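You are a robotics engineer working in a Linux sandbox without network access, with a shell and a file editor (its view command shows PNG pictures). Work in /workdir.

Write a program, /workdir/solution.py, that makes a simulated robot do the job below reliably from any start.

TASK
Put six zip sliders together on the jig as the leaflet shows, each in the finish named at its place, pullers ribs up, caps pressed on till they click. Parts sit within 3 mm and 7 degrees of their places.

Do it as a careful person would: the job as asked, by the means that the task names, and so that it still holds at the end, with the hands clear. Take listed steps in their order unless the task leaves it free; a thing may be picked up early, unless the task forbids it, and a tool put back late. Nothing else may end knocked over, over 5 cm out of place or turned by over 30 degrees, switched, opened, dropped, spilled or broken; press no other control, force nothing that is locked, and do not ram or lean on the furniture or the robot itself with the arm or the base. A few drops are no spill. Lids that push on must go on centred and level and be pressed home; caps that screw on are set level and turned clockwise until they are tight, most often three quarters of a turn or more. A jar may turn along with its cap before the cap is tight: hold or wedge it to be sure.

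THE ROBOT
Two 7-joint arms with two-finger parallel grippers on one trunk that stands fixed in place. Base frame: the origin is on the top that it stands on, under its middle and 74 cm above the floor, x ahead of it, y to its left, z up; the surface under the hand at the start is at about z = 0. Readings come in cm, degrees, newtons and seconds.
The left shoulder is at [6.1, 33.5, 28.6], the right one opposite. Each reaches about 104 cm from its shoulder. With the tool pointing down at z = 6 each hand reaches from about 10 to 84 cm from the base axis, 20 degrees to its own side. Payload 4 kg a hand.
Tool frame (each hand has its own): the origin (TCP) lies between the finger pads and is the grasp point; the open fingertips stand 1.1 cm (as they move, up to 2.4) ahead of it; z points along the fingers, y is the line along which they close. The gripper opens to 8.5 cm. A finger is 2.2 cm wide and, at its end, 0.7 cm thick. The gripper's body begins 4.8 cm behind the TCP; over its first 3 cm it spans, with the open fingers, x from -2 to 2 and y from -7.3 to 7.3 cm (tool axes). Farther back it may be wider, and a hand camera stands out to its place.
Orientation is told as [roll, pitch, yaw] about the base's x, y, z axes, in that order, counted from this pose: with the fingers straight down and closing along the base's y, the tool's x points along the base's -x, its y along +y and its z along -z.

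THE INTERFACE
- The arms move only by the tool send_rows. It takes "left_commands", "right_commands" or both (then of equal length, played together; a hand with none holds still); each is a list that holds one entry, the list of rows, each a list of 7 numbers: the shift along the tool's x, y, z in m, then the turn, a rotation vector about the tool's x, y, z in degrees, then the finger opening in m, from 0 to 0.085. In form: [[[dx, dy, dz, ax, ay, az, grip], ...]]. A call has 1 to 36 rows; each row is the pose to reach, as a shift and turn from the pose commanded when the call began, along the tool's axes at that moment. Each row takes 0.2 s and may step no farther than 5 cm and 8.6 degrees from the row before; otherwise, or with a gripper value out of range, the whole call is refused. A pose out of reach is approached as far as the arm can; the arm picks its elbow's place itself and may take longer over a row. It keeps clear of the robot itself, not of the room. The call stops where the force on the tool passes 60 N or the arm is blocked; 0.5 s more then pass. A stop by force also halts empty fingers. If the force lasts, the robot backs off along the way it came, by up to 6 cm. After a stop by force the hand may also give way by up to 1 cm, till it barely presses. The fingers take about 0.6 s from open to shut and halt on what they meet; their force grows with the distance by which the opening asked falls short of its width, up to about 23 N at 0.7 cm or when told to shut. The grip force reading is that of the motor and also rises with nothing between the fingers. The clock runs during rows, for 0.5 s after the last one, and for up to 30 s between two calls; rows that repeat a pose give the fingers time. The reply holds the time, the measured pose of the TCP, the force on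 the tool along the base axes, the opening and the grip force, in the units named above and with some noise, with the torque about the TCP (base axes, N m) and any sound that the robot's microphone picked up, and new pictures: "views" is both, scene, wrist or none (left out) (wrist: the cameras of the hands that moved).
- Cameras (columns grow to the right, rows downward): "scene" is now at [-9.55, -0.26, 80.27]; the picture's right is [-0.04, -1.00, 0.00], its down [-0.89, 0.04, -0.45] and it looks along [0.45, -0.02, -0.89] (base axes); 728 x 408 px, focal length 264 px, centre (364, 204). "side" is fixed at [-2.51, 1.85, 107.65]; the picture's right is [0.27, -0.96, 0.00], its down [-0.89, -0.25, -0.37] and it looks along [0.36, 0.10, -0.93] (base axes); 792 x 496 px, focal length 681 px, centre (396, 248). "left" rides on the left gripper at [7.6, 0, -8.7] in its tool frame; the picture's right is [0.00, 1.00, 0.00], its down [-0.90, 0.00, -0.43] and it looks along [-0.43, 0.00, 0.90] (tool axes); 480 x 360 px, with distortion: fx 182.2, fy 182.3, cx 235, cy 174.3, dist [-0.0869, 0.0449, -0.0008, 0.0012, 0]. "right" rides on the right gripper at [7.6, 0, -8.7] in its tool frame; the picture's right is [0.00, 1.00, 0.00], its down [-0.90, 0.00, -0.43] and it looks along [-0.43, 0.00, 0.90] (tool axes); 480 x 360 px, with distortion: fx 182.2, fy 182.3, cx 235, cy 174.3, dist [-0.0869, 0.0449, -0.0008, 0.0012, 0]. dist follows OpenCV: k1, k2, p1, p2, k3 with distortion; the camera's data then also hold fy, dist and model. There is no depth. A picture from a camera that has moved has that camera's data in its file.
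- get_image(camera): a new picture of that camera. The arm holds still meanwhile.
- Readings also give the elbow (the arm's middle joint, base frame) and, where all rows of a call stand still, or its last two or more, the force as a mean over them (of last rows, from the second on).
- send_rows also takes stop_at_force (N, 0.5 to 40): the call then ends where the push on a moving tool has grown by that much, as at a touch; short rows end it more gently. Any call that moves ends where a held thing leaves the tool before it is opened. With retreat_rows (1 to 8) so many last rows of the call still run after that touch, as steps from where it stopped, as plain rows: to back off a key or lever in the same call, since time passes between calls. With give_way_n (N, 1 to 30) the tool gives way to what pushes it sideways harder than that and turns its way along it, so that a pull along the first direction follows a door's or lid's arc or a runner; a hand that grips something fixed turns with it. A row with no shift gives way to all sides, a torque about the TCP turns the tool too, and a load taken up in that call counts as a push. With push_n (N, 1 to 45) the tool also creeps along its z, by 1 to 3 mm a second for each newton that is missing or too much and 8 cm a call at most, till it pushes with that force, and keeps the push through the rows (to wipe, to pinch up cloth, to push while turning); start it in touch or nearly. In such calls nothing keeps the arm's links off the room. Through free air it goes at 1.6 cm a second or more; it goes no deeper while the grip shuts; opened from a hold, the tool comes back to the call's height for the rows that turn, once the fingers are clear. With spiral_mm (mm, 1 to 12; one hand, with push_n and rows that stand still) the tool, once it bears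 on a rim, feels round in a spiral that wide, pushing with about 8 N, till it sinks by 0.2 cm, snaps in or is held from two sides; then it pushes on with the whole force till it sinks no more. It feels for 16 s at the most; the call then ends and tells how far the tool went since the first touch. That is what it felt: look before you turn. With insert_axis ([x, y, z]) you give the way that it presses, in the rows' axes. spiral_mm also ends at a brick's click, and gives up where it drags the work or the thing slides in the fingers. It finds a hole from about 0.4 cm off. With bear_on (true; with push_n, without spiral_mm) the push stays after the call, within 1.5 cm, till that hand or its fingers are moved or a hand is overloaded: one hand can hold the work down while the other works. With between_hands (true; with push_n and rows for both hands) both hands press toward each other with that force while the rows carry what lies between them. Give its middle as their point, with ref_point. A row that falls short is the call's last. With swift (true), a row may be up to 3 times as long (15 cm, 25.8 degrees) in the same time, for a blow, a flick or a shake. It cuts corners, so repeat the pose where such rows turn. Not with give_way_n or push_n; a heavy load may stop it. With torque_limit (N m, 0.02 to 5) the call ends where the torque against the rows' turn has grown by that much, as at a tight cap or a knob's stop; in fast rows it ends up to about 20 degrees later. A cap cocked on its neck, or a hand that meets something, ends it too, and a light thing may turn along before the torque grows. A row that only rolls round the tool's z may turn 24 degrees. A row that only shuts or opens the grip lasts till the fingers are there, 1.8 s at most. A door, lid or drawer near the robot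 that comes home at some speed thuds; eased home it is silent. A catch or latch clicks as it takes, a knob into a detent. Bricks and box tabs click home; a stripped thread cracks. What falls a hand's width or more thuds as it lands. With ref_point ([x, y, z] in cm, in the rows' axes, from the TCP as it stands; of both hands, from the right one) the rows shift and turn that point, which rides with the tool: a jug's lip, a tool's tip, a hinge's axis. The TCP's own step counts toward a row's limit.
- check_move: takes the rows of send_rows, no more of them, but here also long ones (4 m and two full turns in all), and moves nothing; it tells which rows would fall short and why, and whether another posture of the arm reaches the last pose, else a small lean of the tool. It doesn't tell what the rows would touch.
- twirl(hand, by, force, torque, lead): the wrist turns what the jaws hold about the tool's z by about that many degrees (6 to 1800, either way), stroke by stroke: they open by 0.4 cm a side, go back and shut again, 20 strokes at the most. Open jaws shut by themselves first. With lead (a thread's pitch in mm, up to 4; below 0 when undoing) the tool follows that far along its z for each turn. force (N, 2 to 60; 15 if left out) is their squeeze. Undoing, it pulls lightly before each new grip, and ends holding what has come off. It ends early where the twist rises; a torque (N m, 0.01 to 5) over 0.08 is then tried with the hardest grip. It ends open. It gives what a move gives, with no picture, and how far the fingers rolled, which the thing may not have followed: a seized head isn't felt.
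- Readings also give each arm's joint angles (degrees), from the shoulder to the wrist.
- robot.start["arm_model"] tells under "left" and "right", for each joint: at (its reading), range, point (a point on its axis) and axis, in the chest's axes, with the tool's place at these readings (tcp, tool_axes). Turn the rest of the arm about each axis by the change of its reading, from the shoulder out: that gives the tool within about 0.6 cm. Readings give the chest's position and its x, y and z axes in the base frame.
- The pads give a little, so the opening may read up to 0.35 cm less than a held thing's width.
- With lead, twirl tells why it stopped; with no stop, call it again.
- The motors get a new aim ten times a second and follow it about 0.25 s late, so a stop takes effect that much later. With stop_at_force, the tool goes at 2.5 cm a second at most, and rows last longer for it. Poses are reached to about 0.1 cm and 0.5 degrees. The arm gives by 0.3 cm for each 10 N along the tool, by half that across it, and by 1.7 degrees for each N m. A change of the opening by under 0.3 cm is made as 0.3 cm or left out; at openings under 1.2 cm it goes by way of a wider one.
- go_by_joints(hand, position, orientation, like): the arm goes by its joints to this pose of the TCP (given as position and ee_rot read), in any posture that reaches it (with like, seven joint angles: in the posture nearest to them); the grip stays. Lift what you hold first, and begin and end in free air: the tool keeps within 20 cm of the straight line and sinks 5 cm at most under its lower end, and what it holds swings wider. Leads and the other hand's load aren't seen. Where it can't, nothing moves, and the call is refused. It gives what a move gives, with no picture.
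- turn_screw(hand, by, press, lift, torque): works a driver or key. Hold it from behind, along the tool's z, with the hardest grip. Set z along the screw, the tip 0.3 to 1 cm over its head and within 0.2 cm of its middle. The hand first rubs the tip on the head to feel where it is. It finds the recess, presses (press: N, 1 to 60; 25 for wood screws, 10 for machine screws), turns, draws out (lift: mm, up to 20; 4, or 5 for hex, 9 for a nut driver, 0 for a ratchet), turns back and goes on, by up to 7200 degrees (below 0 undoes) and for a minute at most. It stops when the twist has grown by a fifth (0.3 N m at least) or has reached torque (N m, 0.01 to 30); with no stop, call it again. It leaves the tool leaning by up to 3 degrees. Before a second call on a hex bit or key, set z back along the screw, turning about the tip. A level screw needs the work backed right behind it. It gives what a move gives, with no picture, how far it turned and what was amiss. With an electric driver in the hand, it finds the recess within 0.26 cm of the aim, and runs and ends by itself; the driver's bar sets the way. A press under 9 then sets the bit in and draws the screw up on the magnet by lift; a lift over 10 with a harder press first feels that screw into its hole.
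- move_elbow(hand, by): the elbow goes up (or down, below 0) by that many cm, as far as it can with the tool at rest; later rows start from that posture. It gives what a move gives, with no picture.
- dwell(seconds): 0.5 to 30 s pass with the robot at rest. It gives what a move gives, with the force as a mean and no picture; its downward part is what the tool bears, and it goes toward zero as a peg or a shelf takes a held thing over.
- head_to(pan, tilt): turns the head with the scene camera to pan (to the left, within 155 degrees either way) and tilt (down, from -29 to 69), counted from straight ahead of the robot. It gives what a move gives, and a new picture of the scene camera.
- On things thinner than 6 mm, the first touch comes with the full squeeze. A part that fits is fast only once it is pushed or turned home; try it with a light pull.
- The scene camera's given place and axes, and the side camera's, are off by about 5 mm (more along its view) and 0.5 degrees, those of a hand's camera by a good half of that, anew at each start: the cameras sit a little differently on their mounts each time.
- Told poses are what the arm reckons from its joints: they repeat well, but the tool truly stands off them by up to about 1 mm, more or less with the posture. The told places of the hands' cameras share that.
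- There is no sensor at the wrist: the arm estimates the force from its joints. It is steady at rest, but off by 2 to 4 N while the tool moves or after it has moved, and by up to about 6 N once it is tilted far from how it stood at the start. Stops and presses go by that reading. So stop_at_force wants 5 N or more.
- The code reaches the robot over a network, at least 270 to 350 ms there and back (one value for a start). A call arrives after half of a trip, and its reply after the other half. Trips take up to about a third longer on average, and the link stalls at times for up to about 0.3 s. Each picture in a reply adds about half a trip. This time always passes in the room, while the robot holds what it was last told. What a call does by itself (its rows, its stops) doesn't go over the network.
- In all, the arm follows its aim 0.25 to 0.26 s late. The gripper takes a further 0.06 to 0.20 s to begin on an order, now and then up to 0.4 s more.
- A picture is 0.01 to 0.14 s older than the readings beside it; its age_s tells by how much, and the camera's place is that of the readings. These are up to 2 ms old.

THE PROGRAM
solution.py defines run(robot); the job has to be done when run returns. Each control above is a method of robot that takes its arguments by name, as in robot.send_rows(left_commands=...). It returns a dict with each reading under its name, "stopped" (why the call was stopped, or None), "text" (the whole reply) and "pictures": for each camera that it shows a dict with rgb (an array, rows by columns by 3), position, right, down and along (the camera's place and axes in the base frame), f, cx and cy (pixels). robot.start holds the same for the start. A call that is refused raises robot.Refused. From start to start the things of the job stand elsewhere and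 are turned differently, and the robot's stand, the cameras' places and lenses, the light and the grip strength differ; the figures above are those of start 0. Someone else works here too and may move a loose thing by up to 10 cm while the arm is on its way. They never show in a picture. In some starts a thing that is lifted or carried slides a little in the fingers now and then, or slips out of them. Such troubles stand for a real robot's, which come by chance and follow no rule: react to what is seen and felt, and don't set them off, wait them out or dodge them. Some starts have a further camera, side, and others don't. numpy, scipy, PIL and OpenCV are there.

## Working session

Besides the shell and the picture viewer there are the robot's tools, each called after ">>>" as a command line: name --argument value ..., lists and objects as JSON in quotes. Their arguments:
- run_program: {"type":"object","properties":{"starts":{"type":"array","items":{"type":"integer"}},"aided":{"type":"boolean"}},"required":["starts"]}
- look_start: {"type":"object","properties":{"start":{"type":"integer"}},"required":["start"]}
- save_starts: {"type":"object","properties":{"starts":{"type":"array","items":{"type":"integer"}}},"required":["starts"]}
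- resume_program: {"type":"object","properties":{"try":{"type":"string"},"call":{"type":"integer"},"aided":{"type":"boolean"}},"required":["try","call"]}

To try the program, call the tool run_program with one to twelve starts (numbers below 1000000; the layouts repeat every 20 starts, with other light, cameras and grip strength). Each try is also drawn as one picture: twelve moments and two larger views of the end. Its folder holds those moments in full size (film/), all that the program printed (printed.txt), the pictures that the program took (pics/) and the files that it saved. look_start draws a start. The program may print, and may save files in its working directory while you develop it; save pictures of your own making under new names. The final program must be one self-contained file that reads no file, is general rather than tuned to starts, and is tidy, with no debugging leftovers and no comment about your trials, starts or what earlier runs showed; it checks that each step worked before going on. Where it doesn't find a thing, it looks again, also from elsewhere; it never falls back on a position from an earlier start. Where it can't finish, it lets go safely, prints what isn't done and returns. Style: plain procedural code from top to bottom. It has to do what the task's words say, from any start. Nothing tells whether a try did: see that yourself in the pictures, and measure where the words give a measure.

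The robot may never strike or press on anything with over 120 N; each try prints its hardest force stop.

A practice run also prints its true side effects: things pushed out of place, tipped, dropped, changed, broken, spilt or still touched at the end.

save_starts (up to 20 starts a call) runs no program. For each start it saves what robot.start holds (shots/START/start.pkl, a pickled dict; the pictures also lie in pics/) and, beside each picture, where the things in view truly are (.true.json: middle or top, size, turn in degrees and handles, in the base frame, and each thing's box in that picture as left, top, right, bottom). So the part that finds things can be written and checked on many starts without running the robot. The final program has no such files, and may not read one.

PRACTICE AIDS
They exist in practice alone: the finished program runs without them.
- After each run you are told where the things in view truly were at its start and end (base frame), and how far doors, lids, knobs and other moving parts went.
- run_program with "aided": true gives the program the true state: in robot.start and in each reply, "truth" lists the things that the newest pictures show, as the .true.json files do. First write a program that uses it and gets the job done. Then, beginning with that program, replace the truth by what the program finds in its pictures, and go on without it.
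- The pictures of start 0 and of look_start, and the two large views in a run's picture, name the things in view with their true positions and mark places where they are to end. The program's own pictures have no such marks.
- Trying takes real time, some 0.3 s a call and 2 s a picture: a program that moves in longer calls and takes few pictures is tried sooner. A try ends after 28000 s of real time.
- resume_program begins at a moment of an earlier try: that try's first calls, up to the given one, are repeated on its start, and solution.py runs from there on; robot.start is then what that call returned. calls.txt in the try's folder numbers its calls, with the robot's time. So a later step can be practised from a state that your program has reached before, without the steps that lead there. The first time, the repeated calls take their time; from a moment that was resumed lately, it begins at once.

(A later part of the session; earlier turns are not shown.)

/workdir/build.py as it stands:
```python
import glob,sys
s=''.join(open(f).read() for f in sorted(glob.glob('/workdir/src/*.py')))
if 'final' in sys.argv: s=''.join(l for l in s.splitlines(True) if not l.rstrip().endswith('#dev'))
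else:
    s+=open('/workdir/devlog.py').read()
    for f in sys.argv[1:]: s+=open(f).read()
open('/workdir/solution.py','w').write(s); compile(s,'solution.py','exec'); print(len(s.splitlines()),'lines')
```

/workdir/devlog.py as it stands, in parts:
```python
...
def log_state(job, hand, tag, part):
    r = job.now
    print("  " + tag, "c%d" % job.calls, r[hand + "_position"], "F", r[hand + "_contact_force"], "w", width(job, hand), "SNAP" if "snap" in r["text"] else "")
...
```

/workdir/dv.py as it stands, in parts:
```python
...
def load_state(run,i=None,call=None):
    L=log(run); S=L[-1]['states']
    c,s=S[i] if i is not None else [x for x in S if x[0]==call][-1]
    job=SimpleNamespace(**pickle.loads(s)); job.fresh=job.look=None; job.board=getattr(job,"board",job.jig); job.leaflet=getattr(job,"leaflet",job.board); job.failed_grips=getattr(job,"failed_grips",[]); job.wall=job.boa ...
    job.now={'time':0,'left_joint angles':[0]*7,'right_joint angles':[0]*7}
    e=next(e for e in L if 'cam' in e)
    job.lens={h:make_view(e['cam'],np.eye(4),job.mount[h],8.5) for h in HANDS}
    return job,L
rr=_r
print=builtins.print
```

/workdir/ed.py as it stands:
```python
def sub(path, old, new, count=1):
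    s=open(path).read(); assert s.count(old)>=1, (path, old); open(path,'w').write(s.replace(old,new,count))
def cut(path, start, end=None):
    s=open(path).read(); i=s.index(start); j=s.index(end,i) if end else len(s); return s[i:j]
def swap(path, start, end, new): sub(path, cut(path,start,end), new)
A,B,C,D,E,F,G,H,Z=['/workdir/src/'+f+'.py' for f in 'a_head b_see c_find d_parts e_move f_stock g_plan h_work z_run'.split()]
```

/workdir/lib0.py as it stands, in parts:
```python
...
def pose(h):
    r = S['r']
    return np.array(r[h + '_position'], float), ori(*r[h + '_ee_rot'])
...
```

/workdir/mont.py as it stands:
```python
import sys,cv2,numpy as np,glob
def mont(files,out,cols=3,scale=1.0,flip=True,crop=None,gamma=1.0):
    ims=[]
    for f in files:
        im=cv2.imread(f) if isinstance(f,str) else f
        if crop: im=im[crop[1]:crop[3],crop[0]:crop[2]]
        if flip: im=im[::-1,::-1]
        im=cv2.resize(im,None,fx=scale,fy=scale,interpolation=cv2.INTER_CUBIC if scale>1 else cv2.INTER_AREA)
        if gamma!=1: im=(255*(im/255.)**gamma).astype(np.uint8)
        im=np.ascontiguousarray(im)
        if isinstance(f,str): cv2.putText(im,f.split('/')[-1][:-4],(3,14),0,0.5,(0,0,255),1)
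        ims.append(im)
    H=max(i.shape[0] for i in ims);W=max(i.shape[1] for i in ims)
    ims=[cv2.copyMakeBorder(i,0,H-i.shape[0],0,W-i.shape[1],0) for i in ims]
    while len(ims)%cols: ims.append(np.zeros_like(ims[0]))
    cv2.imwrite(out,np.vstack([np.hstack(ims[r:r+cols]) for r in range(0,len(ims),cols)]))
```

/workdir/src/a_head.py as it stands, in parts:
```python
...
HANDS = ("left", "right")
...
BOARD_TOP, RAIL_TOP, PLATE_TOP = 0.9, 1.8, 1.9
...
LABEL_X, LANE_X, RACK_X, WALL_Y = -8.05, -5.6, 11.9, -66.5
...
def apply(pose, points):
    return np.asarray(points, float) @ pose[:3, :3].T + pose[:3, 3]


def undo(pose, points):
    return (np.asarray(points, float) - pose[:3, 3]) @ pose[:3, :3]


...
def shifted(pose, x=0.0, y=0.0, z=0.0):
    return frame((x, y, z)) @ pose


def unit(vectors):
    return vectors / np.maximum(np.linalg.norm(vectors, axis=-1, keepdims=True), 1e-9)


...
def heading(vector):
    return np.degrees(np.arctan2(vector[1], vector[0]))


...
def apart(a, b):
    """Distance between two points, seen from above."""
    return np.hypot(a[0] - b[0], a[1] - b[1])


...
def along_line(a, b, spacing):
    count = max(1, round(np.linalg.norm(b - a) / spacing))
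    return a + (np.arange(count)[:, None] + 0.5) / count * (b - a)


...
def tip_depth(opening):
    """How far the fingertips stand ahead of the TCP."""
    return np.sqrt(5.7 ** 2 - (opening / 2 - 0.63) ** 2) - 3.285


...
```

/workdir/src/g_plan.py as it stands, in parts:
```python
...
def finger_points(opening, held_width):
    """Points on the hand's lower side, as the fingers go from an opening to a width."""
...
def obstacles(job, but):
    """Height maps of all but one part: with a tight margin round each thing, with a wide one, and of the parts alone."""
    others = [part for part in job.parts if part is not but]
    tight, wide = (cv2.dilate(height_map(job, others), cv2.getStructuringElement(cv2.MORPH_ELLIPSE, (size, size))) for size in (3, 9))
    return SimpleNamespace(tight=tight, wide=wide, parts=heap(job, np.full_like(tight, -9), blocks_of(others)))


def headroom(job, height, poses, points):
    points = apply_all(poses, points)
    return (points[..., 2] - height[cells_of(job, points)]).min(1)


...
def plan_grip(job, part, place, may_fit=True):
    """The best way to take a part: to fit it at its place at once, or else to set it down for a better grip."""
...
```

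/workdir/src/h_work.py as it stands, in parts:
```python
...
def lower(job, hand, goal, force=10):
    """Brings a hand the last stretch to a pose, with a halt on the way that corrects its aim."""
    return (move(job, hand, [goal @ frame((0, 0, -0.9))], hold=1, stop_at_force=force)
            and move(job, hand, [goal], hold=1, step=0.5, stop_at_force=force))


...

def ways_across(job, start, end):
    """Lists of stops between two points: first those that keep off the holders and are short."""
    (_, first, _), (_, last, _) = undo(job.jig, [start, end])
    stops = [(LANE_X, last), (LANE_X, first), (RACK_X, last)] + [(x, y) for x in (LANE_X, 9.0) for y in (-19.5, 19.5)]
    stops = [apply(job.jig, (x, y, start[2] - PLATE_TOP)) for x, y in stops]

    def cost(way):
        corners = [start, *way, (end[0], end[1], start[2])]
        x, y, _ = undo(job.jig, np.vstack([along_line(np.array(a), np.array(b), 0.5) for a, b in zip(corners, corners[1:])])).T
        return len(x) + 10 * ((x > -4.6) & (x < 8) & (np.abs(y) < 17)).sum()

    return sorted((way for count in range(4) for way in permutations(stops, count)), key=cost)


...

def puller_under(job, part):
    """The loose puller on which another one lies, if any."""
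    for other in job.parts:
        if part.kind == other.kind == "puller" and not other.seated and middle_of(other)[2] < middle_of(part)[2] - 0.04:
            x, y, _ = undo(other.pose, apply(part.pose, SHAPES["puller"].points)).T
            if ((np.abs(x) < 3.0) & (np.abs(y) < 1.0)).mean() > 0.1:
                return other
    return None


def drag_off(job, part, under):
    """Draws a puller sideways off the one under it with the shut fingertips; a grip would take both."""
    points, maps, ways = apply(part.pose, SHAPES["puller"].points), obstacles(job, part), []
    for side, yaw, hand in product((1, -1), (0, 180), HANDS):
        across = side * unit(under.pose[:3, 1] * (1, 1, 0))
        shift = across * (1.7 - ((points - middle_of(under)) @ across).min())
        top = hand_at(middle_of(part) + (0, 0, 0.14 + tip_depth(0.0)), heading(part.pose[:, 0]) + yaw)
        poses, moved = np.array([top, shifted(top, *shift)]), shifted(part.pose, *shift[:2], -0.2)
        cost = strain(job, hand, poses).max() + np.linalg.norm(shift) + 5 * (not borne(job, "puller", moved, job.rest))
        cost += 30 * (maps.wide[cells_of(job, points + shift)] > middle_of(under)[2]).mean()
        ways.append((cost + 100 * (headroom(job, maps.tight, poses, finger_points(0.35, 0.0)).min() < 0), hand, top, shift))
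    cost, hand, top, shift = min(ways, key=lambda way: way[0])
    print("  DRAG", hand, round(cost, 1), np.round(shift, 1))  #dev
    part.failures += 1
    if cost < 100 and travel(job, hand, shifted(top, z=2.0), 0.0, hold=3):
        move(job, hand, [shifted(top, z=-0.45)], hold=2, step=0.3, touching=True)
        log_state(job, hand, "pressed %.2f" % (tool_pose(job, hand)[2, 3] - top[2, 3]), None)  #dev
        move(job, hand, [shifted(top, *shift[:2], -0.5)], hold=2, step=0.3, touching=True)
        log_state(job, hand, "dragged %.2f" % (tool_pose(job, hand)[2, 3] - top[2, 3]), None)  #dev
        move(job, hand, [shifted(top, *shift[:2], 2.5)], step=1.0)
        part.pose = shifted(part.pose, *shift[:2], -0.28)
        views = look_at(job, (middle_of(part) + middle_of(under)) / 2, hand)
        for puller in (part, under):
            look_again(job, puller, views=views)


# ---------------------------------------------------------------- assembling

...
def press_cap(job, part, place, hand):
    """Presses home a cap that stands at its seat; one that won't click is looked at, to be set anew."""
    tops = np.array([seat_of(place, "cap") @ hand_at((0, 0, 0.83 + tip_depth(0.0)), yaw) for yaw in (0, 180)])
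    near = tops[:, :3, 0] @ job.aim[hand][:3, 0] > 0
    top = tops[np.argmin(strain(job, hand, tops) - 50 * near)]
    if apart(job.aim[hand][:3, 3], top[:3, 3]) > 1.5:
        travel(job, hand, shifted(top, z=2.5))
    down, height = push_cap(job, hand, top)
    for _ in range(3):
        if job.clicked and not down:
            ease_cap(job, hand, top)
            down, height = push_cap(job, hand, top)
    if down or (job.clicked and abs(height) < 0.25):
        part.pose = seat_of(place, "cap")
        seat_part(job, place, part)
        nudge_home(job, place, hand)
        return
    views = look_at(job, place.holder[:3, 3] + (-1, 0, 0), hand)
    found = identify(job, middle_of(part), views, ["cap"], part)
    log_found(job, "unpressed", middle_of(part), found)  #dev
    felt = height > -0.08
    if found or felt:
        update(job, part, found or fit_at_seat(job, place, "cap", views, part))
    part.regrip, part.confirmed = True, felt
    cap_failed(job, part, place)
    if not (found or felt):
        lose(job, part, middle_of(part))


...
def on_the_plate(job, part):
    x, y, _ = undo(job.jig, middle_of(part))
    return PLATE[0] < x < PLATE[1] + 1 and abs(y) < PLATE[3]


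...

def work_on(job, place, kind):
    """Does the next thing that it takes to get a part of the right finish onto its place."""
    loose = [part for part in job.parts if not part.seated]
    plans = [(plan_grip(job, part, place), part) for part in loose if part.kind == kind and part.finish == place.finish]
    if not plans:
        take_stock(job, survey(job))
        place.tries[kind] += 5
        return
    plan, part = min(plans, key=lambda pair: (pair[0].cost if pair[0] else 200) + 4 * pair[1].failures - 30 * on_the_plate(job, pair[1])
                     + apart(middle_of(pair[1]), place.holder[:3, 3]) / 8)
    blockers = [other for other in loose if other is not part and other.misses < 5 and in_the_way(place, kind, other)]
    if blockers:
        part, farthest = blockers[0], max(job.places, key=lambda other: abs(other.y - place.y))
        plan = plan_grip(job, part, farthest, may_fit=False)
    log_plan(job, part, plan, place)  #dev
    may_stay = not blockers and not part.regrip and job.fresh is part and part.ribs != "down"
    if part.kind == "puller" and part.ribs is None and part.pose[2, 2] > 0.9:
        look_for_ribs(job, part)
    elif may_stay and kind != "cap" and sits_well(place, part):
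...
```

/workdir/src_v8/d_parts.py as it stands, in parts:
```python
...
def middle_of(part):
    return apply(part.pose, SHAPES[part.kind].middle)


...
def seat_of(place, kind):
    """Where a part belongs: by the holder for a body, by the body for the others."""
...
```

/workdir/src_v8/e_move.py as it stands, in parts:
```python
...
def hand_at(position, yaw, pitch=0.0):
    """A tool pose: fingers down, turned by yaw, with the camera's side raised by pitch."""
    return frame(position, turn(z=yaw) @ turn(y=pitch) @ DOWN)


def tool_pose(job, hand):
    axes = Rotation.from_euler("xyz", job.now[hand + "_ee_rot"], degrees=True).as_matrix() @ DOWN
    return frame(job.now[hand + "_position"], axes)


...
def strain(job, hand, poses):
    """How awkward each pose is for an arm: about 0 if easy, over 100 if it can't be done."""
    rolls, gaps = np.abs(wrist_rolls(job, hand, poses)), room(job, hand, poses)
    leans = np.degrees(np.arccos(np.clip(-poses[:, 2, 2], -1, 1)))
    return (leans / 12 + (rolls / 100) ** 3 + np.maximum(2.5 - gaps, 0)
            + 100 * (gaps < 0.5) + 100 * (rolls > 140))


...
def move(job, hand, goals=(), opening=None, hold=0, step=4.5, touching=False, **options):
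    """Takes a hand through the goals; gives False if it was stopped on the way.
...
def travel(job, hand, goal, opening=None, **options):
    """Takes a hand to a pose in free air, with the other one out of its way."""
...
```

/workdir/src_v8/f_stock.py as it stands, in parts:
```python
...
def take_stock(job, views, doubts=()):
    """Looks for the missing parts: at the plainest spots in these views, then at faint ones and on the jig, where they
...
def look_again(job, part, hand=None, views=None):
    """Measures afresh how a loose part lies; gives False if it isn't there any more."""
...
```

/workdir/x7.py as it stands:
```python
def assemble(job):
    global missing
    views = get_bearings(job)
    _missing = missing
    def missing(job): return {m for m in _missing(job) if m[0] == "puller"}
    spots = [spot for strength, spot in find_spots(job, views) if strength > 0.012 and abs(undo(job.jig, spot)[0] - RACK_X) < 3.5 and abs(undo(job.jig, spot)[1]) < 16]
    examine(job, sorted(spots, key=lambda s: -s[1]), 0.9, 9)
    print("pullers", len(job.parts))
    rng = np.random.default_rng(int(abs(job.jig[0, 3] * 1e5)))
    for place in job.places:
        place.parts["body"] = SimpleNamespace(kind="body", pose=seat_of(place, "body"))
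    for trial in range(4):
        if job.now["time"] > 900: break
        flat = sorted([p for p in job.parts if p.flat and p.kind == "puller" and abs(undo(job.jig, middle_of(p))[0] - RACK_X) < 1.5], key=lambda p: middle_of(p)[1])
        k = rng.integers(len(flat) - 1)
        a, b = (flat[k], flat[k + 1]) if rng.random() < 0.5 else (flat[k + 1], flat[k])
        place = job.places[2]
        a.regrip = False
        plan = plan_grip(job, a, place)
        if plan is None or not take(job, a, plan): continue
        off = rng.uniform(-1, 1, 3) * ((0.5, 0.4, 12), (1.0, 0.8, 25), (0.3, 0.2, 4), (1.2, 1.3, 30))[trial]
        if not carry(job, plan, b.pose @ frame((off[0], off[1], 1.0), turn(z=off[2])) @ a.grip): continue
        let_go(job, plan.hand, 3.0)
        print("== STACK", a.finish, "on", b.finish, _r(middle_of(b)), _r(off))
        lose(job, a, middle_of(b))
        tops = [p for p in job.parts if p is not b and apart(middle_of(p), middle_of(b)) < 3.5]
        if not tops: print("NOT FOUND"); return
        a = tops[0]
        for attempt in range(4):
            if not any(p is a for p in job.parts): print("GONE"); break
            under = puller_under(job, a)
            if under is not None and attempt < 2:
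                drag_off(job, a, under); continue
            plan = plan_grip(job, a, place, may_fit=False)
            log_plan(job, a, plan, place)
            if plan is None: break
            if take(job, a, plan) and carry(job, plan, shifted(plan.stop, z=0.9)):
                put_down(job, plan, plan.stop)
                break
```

```bash
cd /workdir; cat > e18.py <<'E'
from ed import *
swap(H,'def puller_under','# ---------------------------------------------------------------- assembling','''def puller_under(job, part):
    """The loose puller on which another one lies flat, if any."""
    for other in job.parts:
        x, y, z = undo(other.pose, part.pose[:3, 3])
        if part.kind == other.kind == "puller" and not other.seated and abs(x) < 1.7 and abs(y) < 1.0 and z > 0.12 and part.pose[2, 2] > 0.995:
            return other
    return None


def push_out(job, part, under):
    """Pushes a puller along the one under it, till an end stands out far enough for a grip that doesn't take both."""
    maps, ways = obstacles(job, part), []
    for side, yaw, hand in product((1, -1), (0, 180), HANDS):
        way = side * unit(part.pose[:3, 0] * (1, 1, 0))
        shift = way * (2.2 - (middle_of(part) - middle_of(under)) @ way)
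        top = hand_at(middle_of(part) + (0, 0, 0.14 + tip_depth(0.0)), heading(way) + yaw)
        stroke = np.array([shifted(top, *(-4.8 * way)), shifted(top, *(shift - 4.1 * way))])
        blocked = headroom(job, maps.tight, stroke, finger_points(0.35, 0.0)).min() < 0.1
        cost = strain(job, hand, np.array([*stroke, shifted(top, *(5 * way))])).max() + np.linalg.norm(shift) + 100 * blocked
        ways.append((cost, hand, top, stroke, shift))
    cost, hand, top, (start, end), shift = min(ways, key=lambda way: way[0])
    print("  PUSH", hand, round(cost, 1), np.round(shift, 1))  #dev
    if cost < 100 and travel(job, hand, shifted(top, z=2.0), 0.0, hold=3):
        move(job, hand, [shifted(top, z=-0.2)], hold=2, step=0.3, touching=True)
        level = tool_pose(job, hand)[2, 3] - top[2, 3] - 0.19
        log_state(job, hand, "felt %.2f" % (level + 0.19), None)  #dev
        move(job, hand, [shifted(top, z=1.0), shifted(start, z=1.0)], hold=1, step=1.0)
        if lower(job, hand, shifted(start, z=level)):
            log_state(job, hand, "at start", None)  #dev
            move(job, hand, [shifted(end, z=level)], hold=1, step=0.3, stop_at_force=10)
            log_state(job, hand, "pushed", None)  #dev
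        move(job, hand, [shifted(start, z=1.0)], step=1.0)
        part.pose = shifted(part.pose, *shift)
    look_again(job, part, hand)


''')
sub(H,'''    stops = [(LANE_X, last), (LANE_X, first), (RACK_X, last)] + [(x, y) for x in (LANE_X, 9.0) for y in (-19.5, 19.5)]
    stops = [apply(job.jig, (x, y, start[2] - PLATE_TOP)) for x, y in stops]

    def cost(way):
        corners = [start, *way, (end[0], end[1], start[2])]
        x, y, _ = undo(job.jig, np.vstack([along_line(np.array(a), np.array(b), 0.5) for a, b in zip(corners, corners[1:])])).T
        return len(x) + 10 * ((x > -4.6) & (x < 8) & (np.abs(y) < 17)).sum()
''','''    stops = [(LANE_X, last), (LANE_X, first), (RACK_X, last), (RACK_X, (first + last) / 2), *product((LANE_X, 9.0), (-19.5, 19.5))]
    stops = [apply(job.jig, (x, y, start[2] - PLATE_TOP)) for x, y in stops]

    def cost(way):
        corners = [start, *way, (end[0], end[1], start[2])]
        points = np.vstack([along_line(np.array(a), np.array(b), 0.5) for a, b in zip(corners, corners[1:])])
        x, y, _ = undo(job.jig, points).T
        return len(x) + 10 * ((x > -4.6) & (x < 8) & (np.abs(y) < 17)).sum() + 20 * over_pullers(job, job.held, points).sum()
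''')
sub(H,'''def ways_across(job, start, end):
    """Lists of stops between two points: first those that keep off the holders and are short."""''','''def over_pullers(job, part, points):
    """At which of these points a puller that slips would come to lie on another loose one."""
    over = np.zeros(len(points), bool)
    for other in job.parts:
        if other is not part and part.kind == other.kind == "puller" and not other.seated:
            over |= (np.abs(undo(other.pose, points)[:, :2]) < (3.5, 2.4)).all(1)
    return over


def ways_across(job, start, end):
    """Lists of stops between two points: first those that keep off the holders and other pullers, and are short."""''')
sub(H,'''def work_on(job, place, kind):''','''def effort(job, place, part, plan):
    """How much trouble and risk it is to bring this part to a place."""
    beside = middle_of(part) + job.jig[:3, 1] * (place.y - undo(job.jig, middle_of(part))[1])
    passes = over_pullers(job, part, along_line(middle_of(part), beside, 0.5)).sum()
    return ((plan.cost if plan else 200) + 4 * part.failures - 30 * on_the_plate(job, part)
            + apart(middle_of(part), place.holder[:3, 3]) / 8 + 0.3 * passes)


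def work_on(job, place, kind):''')
sub(H,'''    plan, part = min(plans, key=lambda pair: (pair[0].cost if pair[0] else 200) + 4 * pair[1].failures - 30 * on_the_plate(job, pair[1])
                     + apart(middle_of(pair[1]), place.holder[:3, 3]) / 8)
''','''    plan, part = min(plans, key=lambda pair: effort(job, place, pair[1], pair[0]))
''')
s=open('x7.py').read()
s=s.replace('global missing','global missing, take_stock\n    def take_stock(job, views, doubts=()): raise RuntimeError("would search")')
s=s.replace('> 900: break','> 430: break').replace('drag_off','push_out').replace('range(4):\n            if not any','range(3):\n            if not any')
s=s.replace('((0.5, 0.4, 12), (1.0, 0.8, 25), (0.3, 0.2, 4), (1.2, 1.3, 30))','((0.5, 0.3, 8), (1.0, 0.6, 14), (0.3, 0.2, 4), (1.2, 0.6, 10))')
open('x7.py','w').write(s)
E
python e18.py; python build.py x7.py; cat > t72.py <<'E'
from dv import *
job,L=load_state('runs/037_start240',0)
job.parts=[p for p in job.parts if p.kind=='puller']
for place in job.places:
    place.parts['body']=SimpleNamespace(kind='body',pose=seat_of(place,'body'))
for place in job.places:
    t=time.time()
    plans=[(plan_grip(job,p,place),p) for p in job.parts if p.finish==place.finish]
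    print([(round(undo(job.jig,middle_of(p))[1],1),round(effort(job,place,p,pl),1)) for pl,p in plans])
    plan,part=min(plans,key=lambda q:effort(job,place,q[1],q[0]))
    job.held=part; t=time.time()
    w=ways_across(job,middle_of(part)+(0,0,.8),seat_of(place,'puller')[:3,3]+(0,0,1.3))
    print(place.y,rr(undo(job.jig,middle_of(part)),1),[[rr(undo(job.jig,s)[:2],1) for s in x] for x in w[:3]],round(time.time()-t,2))
    job.parts=[p for p in job.parts if p is not part]
E
python t72.py
```

```text
1990 lines
[(np.float64(7.6), np.float64(10.2)), (np.float64(-2.7), np.float64(16.5))]
14.0 [11.8, 7.6, 0.0] [[], [[11.9, 10.8]], [[11.9, 10.8], [11.9, 14.0], [9.0, 19.5]]] 0.04
[(np.float64(2.6), np.float64(10.0)), (np.float64(-13.1), np.float64(20.2))]
8.399999999999999 [11.8, 2.6, -0.1] [[[11.9, 8.4]], [[11.9, 5.5], [11.9, 8.4]], [[11.9, 5.5]]] 0.03
[(np.float64(13.1), np.float64(6.5)), (np.float64(-7.7), np.float64(11.5))]
2.8 [11.8, 13.1, 0.1] [[[11.9, 7.9], [11.9, 2.8]], [[11.9, 2.8]], [[11.9, 7.9]]] 0.03
[(np.float64(-13.1), np.float64(15.0))]
-2.8 [11.7, -13.1, -0.2] [[[9.0, -19.5], [-5.6, -19.5], [-5.6, -2.8]], [], [[9.0, -19.5], [-5.6, -19.5], [-5.6, -13.1]]] 0.03
[(np.float64(-7.7), np.float64(8.1))]
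-8.399999999999999 [11.7, -7.7, 0.0] [[], [[11.9, -8.4]], [[11.9, -8.0]]] 0.02
[(np.float64(-2.7), np.float64(8.6))]
-14.0 [11.7, -2.7, -0.0] [[[9.0, -19.5]], [[11.9, -8.4], [9.0, -19.5]], [[11.9, -8.4], [11.9, -14.0], [9.0, -19.5]]] 0.02
```

```bash
cd /workdir && ls && cat x7.py && cat build.py && wc -l src/*.py
```

```text
__pycache__
arm.pkl
bench
bench.pkl
bench2.pkl
bm0.py
bm1.py
bm2.py
bm3.py
bm4.py
bm5.py
bm6.py
bm7.py
bp0.py
bp1.py
build.py
cal_body.py
cal_jig.py
cal_post.py
cal_pul.py
caplies0.pkl
caplies1.pkl
dev.py
dev2.py
devlog.py
dv.py
e0.py
e1.py
e10.py
e11.py
e12.py
e13.py
e14.py
e15.py
e16.py
e17.py
e18.py
e2.py
e3.py
e4.py
e5.py
e6.py
e7.py
e8.py
e9.py
ed.py
geo.py
ident.pkl
jigfit.pkl
jigs.pkl
labels.pkl
lib0.py
lv.py
m1.py
m2.py
mkb.py
mkres.py
mont.py
mounts.pkl
oddp.pkl
partpos.pkl
pics
rep.sh
ribs.pkl
runs
shots
solution.py
src
src_v1
src_v2
src_v3
src_v4
src_v5
src_v6
src_v7
src_v8
start0
stress.py
stress2.py
t1.py
t10.py
t11.py
t12.py
t13.py
t14.py
t15.py
t16.py
t17.py
t18.py
t19.py
t2.py
t20.py
t21.py
t22.py
t23.py
t24.py
t25.py
t26.py
t27.py
t28.py
t29.py
t3.py
t30.py
t31.py
t32.py
t33.py
t34.py
t35.py
t36.py
t37.py
t38.py
t39.py
t4.py
t40.py
t41.py
t42.py
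t43.py
t44.py
t5.py
t50.py
t51.py
t52.py
t53.py
t54.py
t55.py
t6.py
t60.py
t61.py
t7.py
t70.py
t71.py
t72.py
t8.py
t9.py
truth.py
v
x1.py
x2.py
x3.py
x4.py
x5.py
x6.py
x7.py

def assemble(job):
    global missing, take_stock
    def take_stock(job, views, doubts=()): raise RuntimeError("would search")
    views = get_bearings(job)
    _missing = missing
    def missing(job): return {m for m in _missing(job) if m[0] == "puller"}
    spots = [spot for strength, spot in find_spots(job, views) if strength > 0.012 and abs(undo(job.jig, spot)[0] - RACK_X) < 3.5 and abs(undo(job.jig, spot)[1]) < 16]
    examine(job, sorted(spots, key=lambda s: -s[1]), 0.9, 9)
    print("pullers", len(job.parts))
    rng = np.random.default_rng(int(abs(job.jig[0, 3] * 1e5)))
    for place in job.places:
        place.parts["body"] = SimpleNamespace(kind="body", pose=seat_of(place, "body"))
    for trial in range(4):
        if job.now["time"] > 430: break
        flat = sorted([p for p in job.parts if p.flat and p.kind == "puller" and abs(undo(job.jig, middle_of(p))[0] - RACK_X) < 1.5], key=lambda p: middle_of(p)[1])
        k = rng.integers(len(flat) - 1)
        a, b = (flat[k], flat[k + 1]) if rng.random() < 0.5 else (flat[k + 1], flat[k])
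        place = job.places[2]
        a.regrip = False
        plan = plan_grip(job, a, place)
        if plan is None or not take(job, a, plan): continue
        off = rng.uniform(-1, 1, 3) * ((0.5, 0.3, 8), (1.0, 0.6, 14), (0.3, 0.2, 4), (1.2, 0.6, 10))[trial]
        if not carry(job, plan, b.pose @ frame((off[0], off[1], 1.0), turn(z=off[2])) @ a.grip): continue
        let_go(job, plan.hand, 3.0)
        print("== STACK", a.finish, "on", b.finish, _r(middle_of(b)), _r(off))
        lose(job, a, middle_of(b))
        tops = [p for p in job.parts if p is not b and apart(middle_of(p), middle_of(b)) < 3.5]
        if not tops: print("NOT FOUND"); return
        a = tops[0]
        for attempt in range(3):
            if not any(p is a for p in job.parts): print("GONE"); break
            under = puller_under(job, a)
            if under is not None and attempt < 2:
                push_out(job, a, under); continue
            plan = plan_grip(job, a, place, may_fit=False)
            log_plan(job, a, plan, place)
            if plan is None: break
            if take(job, a, plan) and carry(job, plan, shifted(plan.stop, z=0.9)):
                put_down(job, plan, plan.stop)
                break
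import glob,sys
s=''.join(open(f).read() for f in sorted(glob.glob('/workdir/src/*.py')))
if 'final' in sys.argv: s=''.join(l for l in s.splitlines(True) if not l.rstrip().endswith('#dev'))
else:
    s+=open('/workdir/devlog.py').read()
    for f in sys.argv[1:]: s+=open(f).read()
open('/workdir/solution.py','w').write(s); compile(s,'solution.py','exec'); print(len(s.splitlines()),'lines')
   177 src/a_head.py
   146 src/b_see.py
    74 src/c_find.py
   333 src/d_parts.py
   264 src/e_move.py
   105 src/f_stock.py
   244 src/g_plan.py
   461 src/h_work.py
    96 src/z_run.py
  1900 total
```

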